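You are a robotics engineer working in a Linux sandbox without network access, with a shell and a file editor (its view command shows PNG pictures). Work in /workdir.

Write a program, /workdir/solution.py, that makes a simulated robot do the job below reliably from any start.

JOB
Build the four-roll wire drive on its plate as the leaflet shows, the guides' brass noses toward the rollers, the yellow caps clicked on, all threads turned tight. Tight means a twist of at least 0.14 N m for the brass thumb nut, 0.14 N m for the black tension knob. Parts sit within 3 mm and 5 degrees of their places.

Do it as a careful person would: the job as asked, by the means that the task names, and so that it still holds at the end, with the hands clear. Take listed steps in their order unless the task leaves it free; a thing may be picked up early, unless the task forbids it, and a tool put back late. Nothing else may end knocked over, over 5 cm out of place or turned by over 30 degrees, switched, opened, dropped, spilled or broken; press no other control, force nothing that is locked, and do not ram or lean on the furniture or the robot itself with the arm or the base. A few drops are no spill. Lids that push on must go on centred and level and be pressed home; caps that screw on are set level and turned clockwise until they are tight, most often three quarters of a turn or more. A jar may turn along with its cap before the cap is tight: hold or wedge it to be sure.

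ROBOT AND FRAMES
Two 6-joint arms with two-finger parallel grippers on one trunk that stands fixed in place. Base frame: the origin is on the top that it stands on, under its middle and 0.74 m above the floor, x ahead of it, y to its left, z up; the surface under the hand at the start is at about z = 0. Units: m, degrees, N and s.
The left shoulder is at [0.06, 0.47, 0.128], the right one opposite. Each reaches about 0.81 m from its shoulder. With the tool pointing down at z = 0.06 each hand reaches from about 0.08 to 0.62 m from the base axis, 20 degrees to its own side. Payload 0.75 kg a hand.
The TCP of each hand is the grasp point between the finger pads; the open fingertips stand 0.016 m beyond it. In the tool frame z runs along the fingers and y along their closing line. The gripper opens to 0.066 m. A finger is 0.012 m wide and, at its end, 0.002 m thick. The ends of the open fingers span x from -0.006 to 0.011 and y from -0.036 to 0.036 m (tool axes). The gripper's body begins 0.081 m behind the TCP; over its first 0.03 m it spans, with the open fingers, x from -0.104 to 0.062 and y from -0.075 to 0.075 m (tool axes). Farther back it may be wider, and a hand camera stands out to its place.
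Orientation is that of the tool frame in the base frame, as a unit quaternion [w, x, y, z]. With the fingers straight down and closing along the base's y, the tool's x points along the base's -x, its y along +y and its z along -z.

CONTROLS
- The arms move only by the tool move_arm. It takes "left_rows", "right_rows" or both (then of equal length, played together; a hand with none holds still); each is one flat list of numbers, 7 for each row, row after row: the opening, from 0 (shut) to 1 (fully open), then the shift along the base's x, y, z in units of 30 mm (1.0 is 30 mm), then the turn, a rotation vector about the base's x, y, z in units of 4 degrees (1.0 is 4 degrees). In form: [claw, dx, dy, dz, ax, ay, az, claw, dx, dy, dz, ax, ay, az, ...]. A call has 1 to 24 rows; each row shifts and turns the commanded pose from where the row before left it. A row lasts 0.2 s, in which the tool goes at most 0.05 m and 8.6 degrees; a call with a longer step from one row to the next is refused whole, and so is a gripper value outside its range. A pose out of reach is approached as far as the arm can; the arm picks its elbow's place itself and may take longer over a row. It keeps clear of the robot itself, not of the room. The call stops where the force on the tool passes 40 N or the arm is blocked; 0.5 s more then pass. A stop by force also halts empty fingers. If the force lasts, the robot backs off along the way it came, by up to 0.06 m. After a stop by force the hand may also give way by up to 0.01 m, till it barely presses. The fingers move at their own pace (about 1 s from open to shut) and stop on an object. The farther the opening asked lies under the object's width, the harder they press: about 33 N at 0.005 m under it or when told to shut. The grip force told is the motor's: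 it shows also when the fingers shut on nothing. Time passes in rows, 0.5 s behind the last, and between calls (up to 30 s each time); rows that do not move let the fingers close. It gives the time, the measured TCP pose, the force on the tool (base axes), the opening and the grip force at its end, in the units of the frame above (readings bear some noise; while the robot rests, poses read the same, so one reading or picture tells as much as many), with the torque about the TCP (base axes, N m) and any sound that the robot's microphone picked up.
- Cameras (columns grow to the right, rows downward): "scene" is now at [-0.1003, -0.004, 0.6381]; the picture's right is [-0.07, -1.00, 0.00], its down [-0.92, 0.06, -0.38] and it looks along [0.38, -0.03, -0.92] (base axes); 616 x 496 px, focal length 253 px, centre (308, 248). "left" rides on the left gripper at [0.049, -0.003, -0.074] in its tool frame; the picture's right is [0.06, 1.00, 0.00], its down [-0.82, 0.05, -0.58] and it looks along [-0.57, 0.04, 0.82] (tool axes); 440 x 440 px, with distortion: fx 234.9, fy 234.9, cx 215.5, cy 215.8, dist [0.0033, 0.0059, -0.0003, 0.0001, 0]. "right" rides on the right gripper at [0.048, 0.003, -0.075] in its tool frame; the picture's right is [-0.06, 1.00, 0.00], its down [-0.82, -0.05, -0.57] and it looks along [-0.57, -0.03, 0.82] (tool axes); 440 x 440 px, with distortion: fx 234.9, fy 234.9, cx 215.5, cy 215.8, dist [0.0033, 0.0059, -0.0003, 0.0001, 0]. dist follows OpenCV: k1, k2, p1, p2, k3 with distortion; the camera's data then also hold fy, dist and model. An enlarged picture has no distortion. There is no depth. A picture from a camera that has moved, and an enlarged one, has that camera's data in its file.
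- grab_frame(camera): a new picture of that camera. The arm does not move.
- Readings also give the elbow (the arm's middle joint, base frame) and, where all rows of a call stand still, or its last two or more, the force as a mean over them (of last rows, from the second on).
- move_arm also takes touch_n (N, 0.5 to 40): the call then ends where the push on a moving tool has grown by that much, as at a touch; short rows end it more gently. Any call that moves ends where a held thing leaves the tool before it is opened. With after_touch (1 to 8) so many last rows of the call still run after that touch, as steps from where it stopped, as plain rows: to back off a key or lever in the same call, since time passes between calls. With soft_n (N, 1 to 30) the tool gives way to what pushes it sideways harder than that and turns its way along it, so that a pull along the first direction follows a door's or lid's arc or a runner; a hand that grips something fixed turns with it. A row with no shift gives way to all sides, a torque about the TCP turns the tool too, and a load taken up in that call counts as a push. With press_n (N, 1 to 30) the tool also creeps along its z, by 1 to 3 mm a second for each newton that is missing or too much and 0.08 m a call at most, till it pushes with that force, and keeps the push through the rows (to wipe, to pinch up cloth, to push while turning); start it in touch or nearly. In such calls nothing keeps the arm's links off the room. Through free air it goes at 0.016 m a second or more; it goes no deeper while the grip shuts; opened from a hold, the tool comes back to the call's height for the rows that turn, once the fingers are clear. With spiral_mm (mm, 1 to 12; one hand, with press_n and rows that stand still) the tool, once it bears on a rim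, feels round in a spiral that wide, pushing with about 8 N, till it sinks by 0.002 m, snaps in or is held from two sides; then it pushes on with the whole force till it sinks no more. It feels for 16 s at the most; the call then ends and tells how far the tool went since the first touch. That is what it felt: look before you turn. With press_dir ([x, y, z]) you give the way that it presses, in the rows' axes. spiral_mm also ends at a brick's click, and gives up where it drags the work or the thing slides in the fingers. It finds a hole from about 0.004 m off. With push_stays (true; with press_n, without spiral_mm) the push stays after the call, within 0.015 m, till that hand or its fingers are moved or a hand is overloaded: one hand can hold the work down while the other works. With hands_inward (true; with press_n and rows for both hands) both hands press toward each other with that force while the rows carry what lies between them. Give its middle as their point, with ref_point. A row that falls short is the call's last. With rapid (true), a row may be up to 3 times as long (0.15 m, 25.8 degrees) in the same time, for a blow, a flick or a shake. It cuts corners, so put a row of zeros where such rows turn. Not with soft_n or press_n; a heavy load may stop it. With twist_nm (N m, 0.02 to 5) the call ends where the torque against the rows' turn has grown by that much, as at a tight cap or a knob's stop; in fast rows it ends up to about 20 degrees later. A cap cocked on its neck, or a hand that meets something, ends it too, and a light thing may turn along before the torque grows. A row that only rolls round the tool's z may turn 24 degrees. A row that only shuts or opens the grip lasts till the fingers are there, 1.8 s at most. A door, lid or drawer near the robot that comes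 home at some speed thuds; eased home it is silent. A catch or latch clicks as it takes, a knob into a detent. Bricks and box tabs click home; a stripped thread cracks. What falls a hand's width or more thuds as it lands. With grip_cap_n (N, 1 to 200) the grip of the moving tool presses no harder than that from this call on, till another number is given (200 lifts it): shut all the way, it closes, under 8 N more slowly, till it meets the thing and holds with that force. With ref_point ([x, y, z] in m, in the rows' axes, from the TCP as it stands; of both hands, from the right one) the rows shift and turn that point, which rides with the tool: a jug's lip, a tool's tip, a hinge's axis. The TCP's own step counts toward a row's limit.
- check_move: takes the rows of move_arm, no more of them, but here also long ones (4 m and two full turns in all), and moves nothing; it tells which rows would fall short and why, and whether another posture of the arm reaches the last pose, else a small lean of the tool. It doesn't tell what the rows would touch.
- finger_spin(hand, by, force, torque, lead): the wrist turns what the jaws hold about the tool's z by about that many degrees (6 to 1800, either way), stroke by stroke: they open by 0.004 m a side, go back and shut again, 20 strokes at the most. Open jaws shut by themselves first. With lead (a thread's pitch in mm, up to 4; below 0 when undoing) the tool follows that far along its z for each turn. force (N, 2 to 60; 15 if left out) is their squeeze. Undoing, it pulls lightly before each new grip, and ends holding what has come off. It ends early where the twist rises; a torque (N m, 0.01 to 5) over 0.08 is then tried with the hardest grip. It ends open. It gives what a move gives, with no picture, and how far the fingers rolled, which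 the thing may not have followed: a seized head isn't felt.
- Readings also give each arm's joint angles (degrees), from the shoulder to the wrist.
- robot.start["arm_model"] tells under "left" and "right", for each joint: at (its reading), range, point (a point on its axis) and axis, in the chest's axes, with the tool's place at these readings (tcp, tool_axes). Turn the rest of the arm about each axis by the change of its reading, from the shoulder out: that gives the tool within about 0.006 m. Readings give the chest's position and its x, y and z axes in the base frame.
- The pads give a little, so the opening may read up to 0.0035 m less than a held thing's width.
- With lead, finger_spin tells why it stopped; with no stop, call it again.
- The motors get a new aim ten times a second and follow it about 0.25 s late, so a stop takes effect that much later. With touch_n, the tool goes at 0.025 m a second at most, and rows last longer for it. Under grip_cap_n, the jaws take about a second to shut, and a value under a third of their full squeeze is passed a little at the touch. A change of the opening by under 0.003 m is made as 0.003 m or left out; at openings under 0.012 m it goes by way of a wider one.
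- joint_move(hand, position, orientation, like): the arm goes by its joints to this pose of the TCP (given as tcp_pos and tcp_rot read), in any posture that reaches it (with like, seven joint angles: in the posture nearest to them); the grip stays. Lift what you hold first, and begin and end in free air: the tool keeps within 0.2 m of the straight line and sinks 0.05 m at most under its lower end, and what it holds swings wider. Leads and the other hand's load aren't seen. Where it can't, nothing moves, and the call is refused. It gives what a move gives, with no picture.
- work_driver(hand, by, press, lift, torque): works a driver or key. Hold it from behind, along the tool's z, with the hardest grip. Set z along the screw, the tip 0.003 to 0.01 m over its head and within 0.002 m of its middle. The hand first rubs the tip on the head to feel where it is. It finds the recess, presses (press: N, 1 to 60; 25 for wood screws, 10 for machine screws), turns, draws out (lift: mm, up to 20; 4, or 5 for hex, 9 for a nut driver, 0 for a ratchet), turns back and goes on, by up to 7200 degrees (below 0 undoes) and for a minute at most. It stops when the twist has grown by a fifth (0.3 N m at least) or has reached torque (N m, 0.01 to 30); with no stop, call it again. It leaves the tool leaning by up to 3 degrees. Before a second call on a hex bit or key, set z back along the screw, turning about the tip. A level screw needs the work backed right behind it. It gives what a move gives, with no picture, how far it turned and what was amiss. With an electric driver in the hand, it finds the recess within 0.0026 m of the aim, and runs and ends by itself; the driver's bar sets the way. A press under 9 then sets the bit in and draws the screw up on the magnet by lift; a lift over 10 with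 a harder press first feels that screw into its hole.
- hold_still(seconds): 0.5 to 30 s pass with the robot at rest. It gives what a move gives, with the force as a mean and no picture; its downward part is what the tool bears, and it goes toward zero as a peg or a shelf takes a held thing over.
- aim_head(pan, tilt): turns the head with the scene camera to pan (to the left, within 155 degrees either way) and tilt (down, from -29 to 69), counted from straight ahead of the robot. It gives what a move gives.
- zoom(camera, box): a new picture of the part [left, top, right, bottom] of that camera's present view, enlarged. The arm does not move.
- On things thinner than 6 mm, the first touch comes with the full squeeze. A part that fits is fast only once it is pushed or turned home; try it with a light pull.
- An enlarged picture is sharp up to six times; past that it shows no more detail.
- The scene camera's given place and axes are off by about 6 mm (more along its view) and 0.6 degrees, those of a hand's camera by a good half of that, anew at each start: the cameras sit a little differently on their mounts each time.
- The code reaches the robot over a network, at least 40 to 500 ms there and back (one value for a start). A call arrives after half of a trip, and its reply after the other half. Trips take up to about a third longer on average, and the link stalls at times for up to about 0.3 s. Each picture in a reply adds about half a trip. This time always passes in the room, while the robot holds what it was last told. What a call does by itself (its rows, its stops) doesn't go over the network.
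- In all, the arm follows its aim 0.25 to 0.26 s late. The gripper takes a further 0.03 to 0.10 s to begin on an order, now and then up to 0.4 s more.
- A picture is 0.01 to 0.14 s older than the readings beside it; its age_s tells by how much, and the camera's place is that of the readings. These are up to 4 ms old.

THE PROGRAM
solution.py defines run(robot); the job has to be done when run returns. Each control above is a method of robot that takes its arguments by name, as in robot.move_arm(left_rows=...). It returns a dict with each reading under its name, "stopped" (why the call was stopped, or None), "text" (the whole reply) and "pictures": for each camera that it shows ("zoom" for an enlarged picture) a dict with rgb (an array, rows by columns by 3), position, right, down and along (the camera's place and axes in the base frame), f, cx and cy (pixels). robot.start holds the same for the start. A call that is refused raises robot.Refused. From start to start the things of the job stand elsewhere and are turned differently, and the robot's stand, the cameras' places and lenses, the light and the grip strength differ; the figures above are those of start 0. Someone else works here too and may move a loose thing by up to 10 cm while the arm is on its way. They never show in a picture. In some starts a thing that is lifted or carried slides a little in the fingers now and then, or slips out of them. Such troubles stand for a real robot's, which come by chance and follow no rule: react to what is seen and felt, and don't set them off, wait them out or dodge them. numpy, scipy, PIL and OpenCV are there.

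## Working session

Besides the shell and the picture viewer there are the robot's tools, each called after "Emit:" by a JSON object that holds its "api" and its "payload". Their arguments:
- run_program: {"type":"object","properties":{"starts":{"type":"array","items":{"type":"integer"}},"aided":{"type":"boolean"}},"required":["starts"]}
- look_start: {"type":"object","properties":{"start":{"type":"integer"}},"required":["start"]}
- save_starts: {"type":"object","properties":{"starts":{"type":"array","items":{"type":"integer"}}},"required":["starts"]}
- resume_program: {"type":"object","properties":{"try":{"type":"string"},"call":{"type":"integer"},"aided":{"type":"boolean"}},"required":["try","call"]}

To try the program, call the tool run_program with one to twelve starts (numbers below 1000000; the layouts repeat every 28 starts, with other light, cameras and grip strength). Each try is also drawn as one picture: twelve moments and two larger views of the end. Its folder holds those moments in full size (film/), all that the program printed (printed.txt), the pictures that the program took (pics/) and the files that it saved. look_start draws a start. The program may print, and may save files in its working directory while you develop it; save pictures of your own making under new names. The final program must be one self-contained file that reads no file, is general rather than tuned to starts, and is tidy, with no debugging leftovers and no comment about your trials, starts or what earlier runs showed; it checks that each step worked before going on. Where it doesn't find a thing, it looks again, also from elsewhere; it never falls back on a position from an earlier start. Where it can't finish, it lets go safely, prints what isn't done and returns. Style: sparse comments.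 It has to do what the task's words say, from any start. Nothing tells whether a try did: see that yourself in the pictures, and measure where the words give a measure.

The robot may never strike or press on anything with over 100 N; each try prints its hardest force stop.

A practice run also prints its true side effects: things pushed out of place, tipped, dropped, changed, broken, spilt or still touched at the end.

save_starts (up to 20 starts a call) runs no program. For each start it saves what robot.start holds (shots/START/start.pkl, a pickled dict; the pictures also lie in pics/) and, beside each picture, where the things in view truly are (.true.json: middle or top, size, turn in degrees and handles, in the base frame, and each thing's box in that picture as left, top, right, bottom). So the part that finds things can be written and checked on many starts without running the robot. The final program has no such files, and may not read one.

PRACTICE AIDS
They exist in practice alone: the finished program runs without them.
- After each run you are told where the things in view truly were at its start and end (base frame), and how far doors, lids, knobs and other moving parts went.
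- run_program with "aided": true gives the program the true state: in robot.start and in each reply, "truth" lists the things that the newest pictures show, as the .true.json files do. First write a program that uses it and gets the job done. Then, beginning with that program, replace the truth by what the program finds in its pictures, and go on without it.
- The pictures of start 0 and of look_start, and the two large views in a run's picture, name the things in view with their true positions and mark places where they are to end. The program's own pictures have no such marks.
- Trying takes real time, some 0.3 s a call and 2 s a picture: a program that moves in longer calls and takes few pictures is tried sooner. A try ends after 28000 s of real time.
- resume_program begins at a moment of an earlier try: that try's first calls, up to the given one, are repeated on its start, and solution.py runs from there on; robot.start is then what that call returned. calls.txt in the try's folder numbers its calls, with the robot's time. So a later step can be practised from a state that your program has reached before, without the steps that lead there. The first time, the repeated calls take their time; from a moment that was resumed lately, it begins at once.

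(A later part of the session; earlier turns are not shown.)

```bash
cd /workdir && ls -la . src exp runs && cat mk.sh && cat src/a_geo.py src/b_shapes.py
```

```text
.:
total 420
drwxr-xr-x  9 agent agent   4096 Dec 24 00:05 .
drwxr-xr-x 22 root  root    4096 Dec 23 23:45 ..
-rw-r--r--  1 agent agent   2119 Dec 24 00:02 ba.py
-rw-r--r--  1 agent agent 273544 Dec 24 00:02 cal4.pkl
drwxr-xr-x  2 agent agent   4096 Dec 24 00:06 exp
-rw-r--r--  1 agent agent  26158 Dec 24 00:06 lib.py
-rw-r--r--  1 agent agent   3224 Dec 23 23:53 lib0.py
-rwxr-xr-x  1 agent agent     53 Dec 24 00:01 mk.sh
-rw-r--r--  1 agent agent   3127 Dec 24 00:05 parts_ba.py
drwxr-xr-x  2 agent agent   4096 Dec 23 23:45 pics
-rw-r--r--  1 agent agent   5659 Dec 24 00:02 plate_ba.pkl
-rw-r--r--  1 agent agent   2246 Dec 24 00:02 plate_ba.py
drwxr-xr-x  9 agent agent   4096 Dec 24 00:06 runs
drwxr-xr-x 16 agent agent   4096 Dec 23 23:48 shots
-rw-r--r--  1 agent agent  27851 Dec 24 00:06 solution.py
drwxr-xr-x  2 agent agent   4096 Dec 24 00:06 src
drwxr-xr-x  3 agent agent   4096 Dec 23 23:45 start0
-rw-r--r--  1 agent agent   1856 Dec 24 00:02 t1.py
-rw-r--r--  1 agent agent   1084 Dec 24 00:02 t2.py
-rw-r--r--  1 agent agent    735 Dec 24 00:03 t3.py
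-rw-r--r--  1 agent agent   1573 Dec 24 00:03 t4.py
-rw-r--r--  1 agent agent   1748 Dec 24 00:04 t5.py
-rw-r--r--  1 agent agent    333 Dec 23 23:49 tile.py
-rw-r--r--  1 agent agent    747 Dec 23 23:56 tools.py
drwxr-xr-x  2 agent agent   4096 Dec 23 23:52 v
-rw-r--r--  1 agent agent   1406 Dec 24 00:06 vt.py

exp:
total 36
drwxr-xr-x 2 agent agent 4096 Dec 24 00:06 .
drwxr-xr-x 9 agent agent 4096 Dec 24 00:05 ..
-rw-r--r-- 1 agent agent 2160 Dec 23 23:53 base.py
-rw-r--r-- 1 agent agent  924 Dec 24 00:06 dev.py
-rw-r--r-- 1 agent agent  856 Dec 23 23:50 e1.py
-rw-r--r-- 1 agent agent 1432 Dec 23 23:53 e2.py
-rw-r--r-- 1 agent agent 2056 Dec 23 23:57 e3.py
-rw-r--r-- 1 agent agent  769 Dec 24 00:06 e4.py
-rw-r--r-- 1 agent agent 1064 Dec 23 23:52 kin.py

runs:
total 36
drwxr-xr-x 9 agent agent 4096 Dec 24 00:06 .
drwxr-xr-x 9 agent agent 4096 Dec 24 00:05 ..
drwxr-xr-x 4 agent agent 4096 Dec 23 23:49 002_start0
drwxr-xr-x 4 agent agent 4096 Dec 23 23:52 003_start0
drwxr-xr-x 4 agent agent 4096 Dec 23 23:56 004_start0
drwxr-xr-x 4 agent agent 4096 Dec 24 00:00 005_start0
drwxr-xr-x 4 agent agent 4096 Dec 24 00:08 006_start1
drwxr-xr-x 4 agent agent 4096 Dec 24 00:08 006_start2
drwxr-xr-x 4 agent agent 4096 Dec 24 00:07 006_start3

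src:
total 40
drwxr-xr-x 2 agent agent 4096 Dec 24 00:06 .
drwxr-xr-x 9 agent agent 4096 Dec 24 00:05 ..
-rw-r--r-- 1 agent agent 1430 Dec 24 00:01 a_geo.py
-rw-r--r-- 1 agent agent 8161 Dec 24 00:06 b_shapes.py
-rw-r--r-- 1 agent agent 8776 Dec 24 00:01 c_fit.py
-rw-r--r-- 1 agent agent 7791 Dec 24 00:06 d_arm.py
#!/bin/bash
cd /workdir; cat src/[a-y]_*.py > lib.py
"""Builds the four-roll wire drive. Lengths are in mm; poses are 4x4 matrices."""
import cv2
import numpy as np
from scipy.optimize import least_squares
from scipy.spatial.transform import Rotation

# ---------------------------------------------------------------- geometry

DEG = np.pi / 180
UP = np.array([0.0, 0.0, 1.0])


def rot(vector):
    return cv2.Rodrigues(np.array(vector, float))[0]


def rotvec(matrix):
    return Rotation.from_matrix(matrix).as_rotvec()


def pose(place=(0, 0, 0), turn=np.eye(3)):
    T = np.eye(4)
    T[:3, :3], T[:3, 3] = turn, place
    return T


def upright(place, yaw=0.0):
    return pose(place, rot(UP * yaw * DEG))


def inv(T):
    return pose(-T[:3, :3].T @ T[:3, 3], T[:3, :3].T)


def apply(T, points):
    return np.asarray(points, float) @ T[:3, :3].T + T[:3, 3]


def nudge(step):
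    return pose(step[:3], rot(step[3:]))


def step_of(T):
    return np.r_[T[:3, 3], rotvec(T[:3, :3])]


def raised(T, height):
    return pose(UP * height) @ T


def yaw_of(T):
    return np.arctan2(T[1, 0], T[0, 0]) / DEG


def tilt_of(T):
    return np.arccos(min(1.0, abs(T[2, 2]))) / DEG


def wrap(angle, period=360.0):
    return (angle + period / 2) % period - period / 2


def tool_at(place, heading, lean=0.0):
    """Tool pose with the fingers down and the hand camera looking toward the heading."""
    return pose(place, rot(UP * heading * DEG) @ rot([0, (180 - lean) * DEG, 0]))


# ---------------------------------------------------------------- shapes

# Typical colour and how much its brightness varies; "mixed" gives no usable edges.
MATERIALS = {
    "table": ((118, 120, 112), 0.2), "plate": ((122, 122, 122), 0.15), "steel": ((135, 135, 135), 0.35),
    "black": ((30, 31, 33), 0.4), "brass": ((135, 100, 35), 0.5), "cream": ((165, 152, 122), 0.12),
    "white": ((175, 173, 168), 0.1), "red": ((170, 35, 30), 0.3), "green": ((30, 115, 50), 0.3),
    "blue": ((35, 80, 140), 0.3), "orange": ((200, 70, 10), 0.3), "yellow": ((190, 150, 20), 0.3),
    "shade": ((120, 117, 110), 0.2), "mixed": (None, 0),
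}


def lathe(material, *profile, at=(0, 0), sides=48):
    """A convex solid of revolution from (radius, height) pairs."""
    a = np.arange(sides) * 2 * np.pi / sides
    rings = [np.c_[at[0] + r * np.cos(a), at[1] + r * np.sin(a), np.full(sides, z)] for r, z in profile]
    return np.concatenate(rings), material


def block(material, xs, ys, zs, bevel=0.0):
    low, high = np.sort([xs, ys, zs]).T
    signs = np.array([(x, y, z) for x in (-1, 1) for y in (-1, 1) for z in (-1, 1)])
    ways = np.r_[np.eye(3), (1 - np.eye(3)) / np.sqrt(2)]
    return np.concatenate([(low + high) / 2 + signs * ((high - low) / 2 - bevel + bevel * w) for w in ways]), material


def teeth(material, count, *sections):
    """Ribs round the z axis from (radius, half width, low, high) sections."""
    rib = np.array([(r, side * half, z) for r, half, *zs in sections for side in (-1, 1) for z in zs])
    return [(apply(upright((0, 0, 0), 360 * k / count), rib), material) for k in range(count)]


def fingers(opening):
    """Both fingers in the tool frame."""
    tip = [(x, y, 16) for x in (-1.68, 8.27) for y in (-0.26, 1.3)]
    waist = [(x, y, -35) for x in (-19.7, 18.4) for y in (4.74, 24.0)]
    root = [(x, y, z) for x, z in ((-34, -74), (-16, -82), (37, -60), (38, -68)) for y in (7, 30)]
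    return [((np.array(corners) + [0, opening / 2, 0]) * [1, side, 1], material)
            for corners, material in ((tip + waist, "black"), (waist + root, "mixed")) for side in (-1, 1)]


def gear(material, tip, count, fine):
    hub = [lathe(material, (10, 10), (10, 21.6), (9.6, 22))]
    bore = [lathe("black", (5.2, 21.3))] if material != "black" else []
    if not fine:
        return [lathe(material, (tip - 0.6, 0), (tip - 0.6, 10))] + hub + bore
    ribs = teeth(material, count, (tip - 2, 0.97, 0, 10), (tip, 0.37, 0, 10))
    return [lathe(material, (tip - 1.45, 0), (tip - 1.45, 10))] + ribs + hub + bore


def roller(material):
    return [lathe("steel", (18, 0), (18, 11.3), (17.3, 12)), lathe(material, (17.2, 12)), lathe("steel", (12.5, 12))]


def guide(material, *noses):
    cone = lathe("brass", (3.7, 11.5), (1.5, 20.6), sides=12)[0][:, [2, 0, 1]]
    solids = [(cone * [way, 1, 1] + [0, 0, 20], "brass") for way in noses]
    if material == "white":
        return solids + [block("shade", (-11.5, 11.5), (-7, 7), (0, 32), 1),
                         block("white", (-11.2, 11.2), (-6.8, 6.8), (31.7, 31.8))]
    return solids + [block(material, (-11.5, 11.5), (-7, 7), (0, 32), 1)]


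def knob(fine):
    stem = [lathe("black", (9.8, 0.2), (9.8, 17))]
    if not fine:
        return stem + [lathe("black", (13.5, 16), (13.5, 31), (12.5, 32))]
    lobes = teeth("black", 10, (12.4, 3.24, 16, 31.5), (14, 0.7, 16, 31.2))
    return stem + [lathe("black", (12.9, 16), (12.9, 31), (11.9, 32))] + lobes


class Kind:
    """A kind of part, standing on its foot: its looks, its size and where the fingertips take it."""

    def __init__(self, name, material, radius, height, grip_width, grip_height, plain, fine=None, period=0.0):
        self.name, self.material, self.radius, self.height = name, material, radius, height
        self.grip_width, self.grip_height = grip_width, grip_height
        self.plain, self.fine, self.period = plain, fine or plain, period
        self.is_guide = period >= 180


DRIVE_GEAR = Kind("cream drive gear", "cream", 21.5, 22, 20, 13,
                  gear("cream", 21.5, 32, False), gear("cream", 21.5, 32, True), 360 / 32)
HUB_GEAR = Kind("black hub gear", "black", 18, 22, 20, 13,
                gear("black", 18, 26, False), gear("black", 18, 26, True), 360 / 26)
FEED_ROLLER = Kind("red feed roller", "red", 18, 12, 36, 3, roller("red"))
PRESSURE_ROLLER = Kind("green pressure roller", "green", 18, 12, 36, 3, roller("green"))
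INLET_GUIDE = Kind("blue inlet guide", "blue", 13.5, 32, 14, 14, guide("blue", 1), period=360)
MIDDLE_GUIDE = Kind("white middle guide", "white", 13.5, 32, 14, 14, guide("white", 1, -1), period=180)
OUTLET_GUIDE = Kind("orange outlet guide", "orange", 13.5, 32, 14, 14, guide("orange", 1), period=360)
CAP = Kind("yellow axle cap", "yellow", 13, 13, 26, 3, [lathe("yellow", (13, 0.2), (13, 11), (11, 13))])
NUT = Kind("brass thumb nut", "brass", 13, 29, 24, 16,
           [lathe("brass", (13, 0.2), (13, 2.5)), lathe("brass", (7, 2), (7, 18)),
            lathe("brass", (11.6, 17), (11.6, 28), (10.6, 29))])
KNOB = Kind("black tension knob", "black", 14, 32, 28, 16, knob(False), knob(True), 36)
KINDS = (DRIVE_GEAR, HUB_GEAR, FEED_ROLLER, PRESSURE_ROLLER, INLET_GUIDE, MIDDLE_GUIDE, OUTLET_GUIDE, CAP, NUT, KNOB)


class Seat:
    """Where a part ends, in the plate frame. Its foot meets the peg at entry and clears it at top."""

    def __init__(self, kind, where, at, height, entry, top, yaw=0.0):
        self.kind, self.name = kind, f"{kind.name} ({where})"
        self.at, self.height, self.entry, self.top = np.array(at, float), height, entry, top
        self.pose = upright((*at, height), yaw)


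# The plate frame: origin on its top under the middle guide, x toward the motor, y toward WIRE IN.
PLATE_HEIGHT = 40.0
FRONT_AXLES = {"front left": (-18.75, 38), "front right": (-18.75, -38)}
REAR_AXLES = {"rear left": (18.75, 38), "rear right": (18.75, -38)}
STUDS = {"left": (53, 86), "right": (53, -86)}
STEPS = [
    [Seat(DRIVE_GEAR, "front", (-37, 0), 2, 24.3, 24.3)],
    [Seat(HUB_GEAR, where, at, 2, 24, 33) for where, at in (FRONT_AXLES | REAR_AXLES).items()],
    [Seat(kind, where, at, 12, 24, 33)
     for kind, axles in ((FEED_ROLLER, FRONT_AXLES), (PRESSURE_ROLLER, REAR_AXLES)) for where, at in axles.items()],
    [Seat(MIDDLE_GUIDE, "middle", (0, 0), 0, 10, 10, 90), Seat(INLET_GUIDE, "left", (0, 80), 0, 10, 10, -90),
     Seat(OUTLET_GUIDE, "right", (0, -80), 0, 10, 10, 90)],
    [Seat(CAP, where, at, 24, 32, 32) for where, at in REAR_AXLES.items()],
    [Seat(NUT, where, at, 24, 33, 33) for where, at in FRONT_AXLES.items()],
    [Seat(KNOB, where, at, 26, 37.5, 37.5) for where, at in STUDS.items()],
]
SEATS = [seat for step in STEPS for seat in step]


def plate_solids(eye, mounted=()):
    """The plate and the parts on it, back to front as seen from the eye (in the plate frame)."""
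    motor = lathe("mixed", (28, 74), (28, 160), sides=16)[0][:, [2, 0, 1]] - [0, 0, 16]
    solids = [block("mixed", (-73, 79), (-115, 115), (-8, 0)), block("plate", (-70, 75), (-111, 111), (0, 0)),
              (motor, "mixed")]
    solids += [block("black", (43, 56.9), (8.05 * side, 80 * side), (0, 3.4), 0.9) for side in (-1, 1)]
    solids += [block("black", (40, 65.8), (73.05 * side, 99 * side), (0, 3.9), 0.9) for side in (-1, 1)]
    stacks = {(0, y): [block("black", (-2.45, 2.45), (y - 6.95, y + 6.95), (0, 10.1), 0.9)] for y in (-80, 0, 80)}
    for at in [(-37, 0), *FRONT_AXLES.values(), *REAR_AXLES.values()]:
        solids.append(lathe("brass", (8.7, 0), (9.03, 0.3), (9.03, 1.7), (8.7, 2), at=at, sides=32))
        stacks[at] = [lathe("mixed", (5.3, 2), (5.3, 24), (3.3, 33 if at[1] else 24), at=at, sides=16)]
    for at in STUDS.values():
        stacks[at] = [lathe("mixed", (9.5, 4), (10.7, 26.5), at=at, sides=16),
                      lathe("mixed", (3.3, 26), (3.3, 38), at=at, sides=12)]
    for seat in mounted:
        swollen = seat.pose @ np.diag([1.06, 1.06, 1.02, 1])
        stacks[tuple(seat.at)] += [(apply(swollen, corners), "mixed") for corners, _ in seat.kind.plain]
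    for at in sorted(stacks, key=lambda at: -np.hypot(*(at - eye[:2]))):
        solids += stacks[at]
    return solids
```

```bash
cd /workdir && cat src/c_fit.py src/d_arm.py exp/dev.py exp/e4.py vt.py
```

```text
# ---------------------------------------------------------------- fitting shapes to pictures

class View:
    """An undistorted picture with its lens and the camera pose that the robot reports."""

    def __init__(self, picture):
        self.rgb = np.asarray(picture["rgb"])
        self.smooth = cv2.GaussianBlur(self.rgb.astype(np.float32), (0, 0), 0.7)
        self.size = np.array(self.rgb.shape[1::-1])
        self.f = picture["f"]
        self.centre = np.array([picture["cx"], picture["cy"]]) - 0.5
        axes = np.array([picture[k] for k in ("right", "down", "along")], float).T
        self.reported = pose(np.array(picture["position"]) * 1000, Rotation.from_matrix(axes).as_matrix())

    def project(self, points):
        return points[..., :2] / np.maximum(points[..., 2:], 5.0) * self.f + self.centre

    def contains(self, pixels, margin=0):
        return np.all((pixels >= margin) & (pixels <= self.size - 1 - margin), axis=-1)

    def sample(self, pixels):
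        grid = pixels.reshape(len(pixels), -1, 2).astype(np.float32)
        found = cv2.remap(self.smooth, grid, None, cv2.INTER_LINEAR, borderMode=cv2.BORDER_REPLICATE)
        return found.reshape(*pixels.shape[:-1], 3)


def contrast_table():
    """For each pair of materials, the colour direction that rises from the first to the second."""
    table = np.zeros((len(MATERIALS), len(MATERIALS), 3))
    for i, (inner, inner_spread) in enumerate(MATERIALS.values()):
        for j, (outer, outer_spread) in enumerate(MATERIALS.values()):
            if inner is None or outer is None:
                continue
            change = np.subtract(outer, inner)
            spread = np.outer(inner, inner) * inner_spread ** 2 + np.outer(outer, outer) * outer_spread ** 2
            way = np.linalg.solve(spread + 150 * np.eye(3), change)
            if way @ change > 1.5:
                table[i, j] = way / np.linalg.norm(way)
    return table


CONTRAST = contrast_table()
MATERIAL_INDEX = {name: i for i, name in enumerate(MATERIALS)}


def paint(view, bodies):
    """Paints convex solids back to front; gives the picture of their numbers and their hulls."""
    numbers = np.zeros(view.rgb.shape[:2], np.int16)
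    hulls = []
    for solids, T in bodies:
        for corners, _ in solids:
            points = apply(T, corners)
            pixels = view.project(points)
            order = cv2.convexHull(pixels.astype(np.float32), returnPoints=False)[:, 0]
            hulls.append((corners[order], pixels[order], points[order, 2]))
            if points[:, 2].max() > 5:
                cv2.fillConvexPoly(numbers, np.round(pixels[order] * 8).astype(np.int32), len(hulls), shift=3)
    return numbers, hulls


class Outline:
    """Points along the visible, contrasting silhouettes of a body at pose T in the camera frame."""

    def __init__(self, view, solids, T, behind=(), before=(), ground="table", spacing=3.0, gap=2.0):
        bodies = [*behind, (solids, T), *before]
        numbers, hulls = paint(view, bodies)
        material = np.array([MATERIAL_INDEX[ground]] + [MATERIAL_INDEX[m] for body, _ in bodies for _, m in body])
        first = sum(len(body) for body, _ in behind)
        points, normals, owner = [np.zeros((0, 3))], [np.zeros((0, 2))], [np.zeros(0, int)]
        for k in range(first, first + len(solids)):
            corners, pixels, depth = hulls[k]
            sides = np.roll(pixels, -1, 0) - pixels
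            length = np.hypot(*sides.T) + 1e-9
            usable = length * (np.minimum(depth, np.roll(depth, -1)) > 5)
            ends = np.cumsum(usable)
            along = np.arange(spacing / 2, ends[-1], spacing)
            i = np.searchsorted(ends, along)
            j = (i + 1) % len(pixels)
            share = 1 - (ends[i] - along) / length[i]
            share = share * depth[i] / (share * depth[i] + (1 - share) * depth[j])
            points.append(corners[i] + (corners[j] - corners[i]) * share[:, None])
            normals.append(sides[i][:, ::-1] * [1, -1] / length[i, None])
            owner.append(np.full(len(i), k + 1))
        points, normals, owner = map(np.concatenate, (points, normals, owner))
        pixels = view.project(apply(T, points))
        seen = view.contains(pixels, 2 * gap + 1)
        points, normals, owner, pixels = points[seen], normals[seen], owner[seen], pixels[seen]
        inner, outer, beyond = (numbers[tuple(np.round(pixels + normals * d).astype(int).T[::-1])]
                                for d in (-gap, 0.6 * gap, 1.6 * gap))
        way = CONTRAST[material[owner], material[outer]]
        keep = (material[inner] == material[owner]) & (outer < owner) & (material[beyond] == material[outer])
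        keep &= way.any(1)
        self.view = view
        self.points, self.normals, self.pixels, self.way = points[keep], normals[keep], pixels[keep], way[keep]
        self.solid = owner[keep] - first - 1

    def __len__(self):
        return len(self.points)

    def scores(self, pixels, reach):
        """How well each candidate set of pixels (points by candidates by 2) lies on edges."""
        across = self.normals[:, None] * reach
        rise = np.einsum("nkc,nc->nk", self.view.sample(pixels + across) - self.view.sample(pixels - across), self.way)
        return np.tanh(rise / 40).mean(0)

    def edges(self, reach):
        """Offset along each normal to the most likely edge, and its steepness."""
        steps = np.arange(-reach - 1.5, reach + 1.6, 0.5)
        profile = np.einsum("nkc,nc->nk", self.view.sample(self.pixels[:, None] + steps[:, None] * self.normals[:, None]),
                            self.way)
        slope = (profile[:, 4:] - profile[:, :-4]) / 2
        low, mid, high = slope[:, :-2], slope[:, 1:-1], slope[:, 2:]
        steps = steps[3:-3]
        merit = mid * (mid >= low) * (mid >= high) * np.exp(-0.5 * (steps / reach) ** 2)
        best = np.arange(len(mid)), merit.argmax(1)
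        bend = np.minimum(low[best] - 2 * mid[best] + high[best], -1e-6)
        offset = steps[best[1]] + np.clip(0.25 * (low[best] - high[best]) / bend, -0.25, 0.25)
        return offset, mid[best] * (merit[best] > 0)

    def jacobian(self, T):
        """Pixels of motion along each normal for a small step of the body in its own frame."""
        p = apply(T, self.points)
        pull = np.c_[self.normals, -(self.normals * p[:, :2]).sum(1) / p[:, 2]] * self.view.f / p[:, 2:] @ T[:3, :3]
        return np.c_[pull, np.cross(self.points, pull)]


class Fit:
    """Refines a body's pose in the camera frame. Spread is the prior's in the body frame (mm, degrees)."""

    def __init__(self, view, solids, T, spread, reaches=(6, 4, 2.5, 2), prior=None, around=None, **scene):
        prior = T if prior is None else prior
        belief = np.diag(1 / (np.array(spread, float) * [1, 1, 1, DEG, DEG, DEG]) ** 2)
        self.T, self.support, self.count, self.information = T, 0.0, 0, belief
        for reach in reaches:
            line = Outline(view, solids, T, **scene, **(around(T) if around else {}))
            if len(line) < 12:
                self.support, self.count = 0.0, 0
                return
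            offset, steepness = line.edges(reach)
            found = line.pixels + line.normals * offset[:, None]
            trust = np.clip((steepness - 1.0) / 8, 0, 1)
            for scale in (reach, reach / 2, reach / 3, reach / 4):
                miss = ((found - view.project(apply(T, line.points))) * line.normals).sum(1)
                weight = trust / (1 + (miss / scale) ** 2) ** 2
                J = line.jacobian(T)
                self.information = J.T @ (J * weight[:, None]) + belief
                T = T @ nudge(np.linalg.solve(self.information, J.T @ (weight * miss) - belief @ step_of(inv(prior) @ T)))
            self.good = (np.abs(miss) < 1.0) & (steepness > 2.0)
            self.T, self.support, self.count = T, self.good.mean(), int(self.good.sum())
            self.line, self.found, self.weight = line, found, weight


def sweep(view, solids, poses, reach, stride=2.0, **scene):
    """Slides the outline of each candidate pose over the picture; gives the best pose and its score."""
    offsets = np.arange(-reach, reach + 0.1, stride)
    shifts = np.stack(np.meshgrid(offsets, offsets), -1).reshape(-1, 2)
    best, best_score = poses[0], -1.0
    for T in poses:
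        line = Outline(view, solids, T, spacing=5.0, **scene)
        if len(line) < 8:
            continue
        scores = line.scores(line.pixels[:, None] + shifts, stride)
        if scores.max() > best_score:
            middle = apply(T, line.points).mean(0)
            moved = middle + np.r_[shifts[scores.argmax()] * middle[2] / view.f, 0]
            best, best_score = pose(moved - middle) @ T, scores.max()
    return best, best_score


# ---------------------------------------------------------------- arms

FULL_OPENING = 66.0
FINGERTIP = 16.0


class Trouble(Exception):
    """A step went wrong in a way that a fresh attempt may mend."""


class Arm:
    """One soft arm. Its poses are true ones: the motors' readings corrected by the calibration."""

    # Half the band within which friction keeps each joint from following its command.
    SLACK = np.array([0.28, 0.72, 0.55, 0.2, 0.2, 0.28]) * DEG

    def __init__(self, robot, side):
        start = robot.start
        model = start["arm_model"][side]
        chest = np.array(start["chest position"])
        shoulder, elbow, wrist = (np.array(model["point"])[[1, 3, 5]] + chest) * 1000
        tcp = (model["tcp"] + chest) * 1000
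        self.robot, self.side, self.hand = robot, side, 1 if side == "right" else -1
        self.shoulder = shoulder
        self.links = [np.linalg.norm(b - a) for a, b in ((shoulder, elbow), (elbow, wrist), (wrist, tcp))]
        outward = rot(UP * self.hand * model["at"][0] * DEG)[:, 0]
        self.bend = np.arctan2((elbow - shoulder) @ outward, (elbow - shoulder)[2]) - model["at"][1] * DEG
        tool = pose(tcp, Rotation.from_matrix(np.array(model["tool_axes"]).T).as_matrix())
        self.reported_mount = inv(tool) @ View(start["pictures"][side]).reported
        self.mount = self.reported_mount
        self.errors = np.zeros(9)
        self.aim = tool
        self.droop = np.zeros(6)
        self.opening = FULL_OPENING
        self.q = np.array(model["at"])[[0, 1, 3, 4, 5, 6]] * DEG
        self.read(start)

    def forward(self, q):
        upper, fore, tool = self.links
        waist = rot(UP * self.hand * q[0])
        forearm = waist @ rot([0, q[1] + q[2], 0])
        turn = forearm @ rot(UP * self.hand * q[3]) @ rot([0, q[4], 0]) @ rot(UP * self.hand * q[5])
        elbow = self.shoulder + waist @ [np.sin(q[1] + self.bend), 0, np.cos(q[1] + self.bend)] * upper
        return pose(elbow + forearm[:, 2] * fore + turn[:, 2] * tool, turn)

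    def inverse(self, T):
        upper, fore, tool = self.links
        wrist = T[:3, 3] - T[:3, 2] * tool - self.shoulder
        swing = np.arctan2(wrist[1], wrist[0])
        fold = np.arccos(np.clip((wrist @ wrist - upper ** 2 - fore ** 2) / (2 * upper * fore), -1, 1))
        rise = np.arctan2(np.hypot(*wrist[:2]), wrist[2]) - np.arctan2(fore * np.sin(fold), upper + fore * np.cos(fold))
        R = (rot(UP * swing) @ rot([0, rise + fold, 0])).T @ T[:3, :3]
        return np.array([self.hand * swing, rise - self.bend, fold + self.bend, self.hand * np.arctan2(R[1, 2], R[0, 2]),
                         np.arccos(np.clip(R[2, 2], -1, 1)), self.hand * np.arctan2(R[2, 1], -R[2, 0])])

    def misreading(self, q, errors=None):
        """How far the joints truly stand from their readings: fixed offsets and sag under gravity."""
        errors = self.errors if errors is None else errors
        upper, fore, tool = np.sin([q[1] + self.bend, q[1] + q[2], q[1] + q[2] + q[4]])
        sag = [0, errors[6] * (upper + fore - 1.5), errors[7] * (fore - 1), 0, errors[8] * tool, 0]
        return (errors[:6] + sag) * DEG

    def true_pose(self, q, errors=None):
        return self.forward(q + self.misreading(q, errors))

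    def joints_for(self, T):
        q = self.inverse(T)
        return q - self.misreading(q - self.misreading(q))

    @property
    def tool(self):
        return self.true_pose(self.q)

    def ease(self, T):
        """Degrees by which a pose keeps off the stretched arm and the joints' limits."""
        q = self.joints_for(T) / DEG
        fold = min(q[2], self.inverse(T)[2] / DEG) - self.bend / DEG
        return min(fold - 12, 168 - q[2], 67 - q[1], q[1] + 70, 121 - q[4], q[4] - 15, 168 - abs(q[5]),
                   100 - abs(q[3]), 130 - abs(q[0]))

    def read(self, reply):
        self.reply = reply
        T = self.forward(np.array(reply[f"{self.side}_joint angles"])[[0, 1, 3, 4, 5, 6]] * DEG)
        T[:3, 3] = np.array(reply[f"{self.side}_tcp_pos"]) * 1000
        self.q = self.inverse(T)
        self.width = reply[f"{self.side}_width"] * 1000
        self.force = np.array(reply[f"{self.side}_ft_force"])

    def send(self, commands, **options):
        """Plays joint commands as rows, cutting up those that are too long for one."""
        rows = []
        for q in commands:
            T = self.forward(q)
            shift, turn = T[:3, 3] - self.aim[:3, 3], rotvec(T[:3, :3] @ self.aim[:3, :3].T) / DEG
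            pieces = int(max(np.linalg.norm(shift) / 49, np.linalg.norm(turn) / 8.5)) + 1
            rows += [[self.opening / FULL_OPENING, *shift / 30 / pieces, *turn / 4 / pieces]] * pieces
            self.aim = T
        for first in range(0, len(rows), 24):
            flat = np.ravel(rows[first:first + 24]).tolist()
            self.read(self.robot.move_arm(**{f"{self.side}_rows": flat}, **options))
            if self.reply["stopped"]:
                raise Trouble(f"the {self.side} arm was stopped: {self.reply['stopped']}")

    def follow(self, path, rest=True):
        """Leads the joints along a path in free air, each command ahead by the joint's slack."""
        commands, lead, before = [], np.zeros(6), self.q
        for q in path:
            moving = np.abs(q - before) > 0.03 * DEG
            lead, before = np.where(moving, np.sign(q - before) * self.SLACK, lead), np.where(moving, q, before)
            commands.append(q - self.droop + lead)
        self.send(commands + ([commands[-1], commands[-1] - lead * [1, 1, 1, 0, 0, 0]] if rest else []))
        lag = self.q - commands[-1]
        log('   follow', self.side, len(path), 'q', (self.q / DEG).round(0), 'lead', np.sign(lead), 'lag', lag / DEG, 'err', self.forward(self.q)[:3, 3] - self.forward(path[-1])[:3, 3]) #D
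        self.droop = np.where(lead != 0, lag + lead, self.droop)

    def glide(self, *poses, speed=40.0):
        """Moves in straight lines through the poses, speed being mm a row."""
        path, start, q = [], self.tool, self.q
        for goal in poses:
            end = self.joints_for(goal)
            spin = self.hand * ((end[0] - end[5]) - (q[0] - q[5]))
            lean = rotvec(rot(-UP * spin) @ goal[:3, :3] @ start[:3, :3].T)
            shift = goal[:3, 3] - start[:3, 3]
            count = int(max(np.linalg.norm(shift) / speed, np.linalg.norm(lean + UP * spin) / (7.5 * DEG))) + 1
            for share in np.arange(1, count + 1) / count:
                turn = rot(UP * spin * share) @ rot(lean * share) @ start[:3, :3]
                path.append(self.joints_for(pose(start[:3, 3] + shift * share, turn)))
            start, q = goal, end
        self.follow(path)

    def jump(self, T):
        """Goes by the joints to a pose in free air, which also makes the command known exactly."""
        self.aim = self.forward(self.joints_for(T))
        x, y, z, w = Rotation.from_matrix(self.aim[:3, :3]).as_quat()
        self.read(self.robot.joint_move(hand=self.side, position=(self.aim[:3, 3] / 1000).tolist(),
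                                        orientation=[w, x, y, z]))
        self.droop = np.zeros(6)

    def grip(self, opening):
        self.opening = opening
        self.send([self.inverse(self.aim)])

    def look(self, middle=(220, 220), size=440):
        """A picture of a square of the hand camera's view, with the camera's true pose."""
        left, top = (int(np.clip(c - size / 2, 0, 440 - size)) for c in middle)
        view = View(self.robot.zoom(camera=self.side, box=[left, top, left + size, top + size])["pictures"]["zoom"])
        view.q = self.q = self.inverse(view.reported @ inv(self.reported_mount))
        view.pose = self.tool @ self.mount
        view.fingers = [(fingers(self.width), inv(self.mount))]
        return view



import pickle, time, traceback
np.set_printoptions(suppress=True,precision=2,linewidth=250)
LOG=[]
def log(*a): print(f'[{len(LOG)-1}]',*[round(float(x),2) if isinstance(x,(float,np.floating)) else x for x in a])
class Proxy:
    def __init__(s,r): s._r=r; s.start=r.start; s.Refused=r.Refused; LOG.append(('start',{},r.start))
    def __getattr__(s,n):
        def f(**k):
            r=getattr(s._r,n)(**k); LOG.append((n,k,r))
            extra=[l for l in r['text'].split('\n') if not l.startswith(('clock','left_','right_','chest','head pan','left joints allow','right joints allow')) ] if n not in('zoom','grab_frame','check_move') else []
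            if extra: log('TEXT',n,extra)
            return r
        return f
def dump():
    for n,k,r in LOG:
        for p in r.get('pictures',{}).values():
            if 'rgb' in p: p['png']=cv2.imencode('.png',p.pop('rgb'))[1]
    pickle.dump(LOG,open('log.pkl','wb'))
def run(robot):
    robot=Proxy(robot)
    try:
        A=[Arm(robot,s) for s in('left','right')]
        for a in A:
            log(a.links,a.bend/DEG,a.q/DEG,a.reply[a.side+'_joint angles'])
            a.jump(tool_at((300,a.shoulder[1],200),0)); log('lag',(a.q-a.inverse(a.aim))/DEG)
        r=robot.aim_head(pan=0,tilt=60); log(list(r['pictures']))
        for b in([60,130,330,350],[286,130,556,350]): robot.zoom(camera='scene',box=b)
        for a in A:
            s=-a.hand
            for x,y,h in((300,250,-40),(300,20,-90),(300,-20,-180),(200,200,0)):
                a.glide(tool_at((x,y*s,150),h*s))
                for z in(135,120,135): a.glide(tool_at((x,y*s,z),h*s),speed=5)
            a.glide(tool_at((300,a.shoulder[1],200),0))
    finally: dump()
from lib import *
import pickle,glob
from PIL import Image
np.set_printoptions(suppress=True,precision=2,linewidth=220)
def load(run): return pickle.load(open(glob.glob(f'/workdir/runs/{run:03d}_*/log.pkl')[0],'rb'))
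def pic(e): return list(e[2]['pictures'].values())[0]
def tile(ims,cols,out,labels=None):
    w=max(i.shape[1] for i in ims); h=max(i.shape[0] for i in ims)
    rows=(len(ims)+cols-1)//cols
    o=np.zeros((h*rows,w*cols,3),np.uint8)
    for k,i in enumerate(ims):
        i=np.ascontiguousarray(i).copy()
        if labels is not None: cv2.putText(i,str(labels[k]),(3,14),0,0.5,(255,255,0),1)
        o[(k//cols)*h:(k//cols)*h+i.shape[0],(k%cols)*w:(k%cols)*w+i.shape[1]]=i
    Image.fromarray(o).save('/workdir/v/'+out+'.png')
def draw(view,fits,s=1,gam=0.7):
    im=cv2.resize((255*(view.rgb/255.)**gam).astype('u1'),None,fx=s,fy=s)
    for f in fits:
        if not hasattr(f,'line'): continue
        px=(view.project(apply(f.T,f.line.points))+0.5)*s-0.5
        for p,g in zip(np.round(px).astype(int),f.good):
            if 0<=p[1]<im.shape[0] and 0<=p[0]<im.shape[1]: im[p[1],p[0]]=(0,255,0) if g else (255,0,255)
    return im
def readT(r,h):
    q=r[h+'_tcp_rot']; return pose(np.array(r[h+'_tcp_pos'])*1e3,Rotation.from_quat([*q[1:],q[0]]).as_matrix())
def pic(e):
    p=dict(list(e[2]['pictures'].values())[0])
    if 'png' in p: p['rgb']=cv2.imdecode(p['png'],1)
    return p
```

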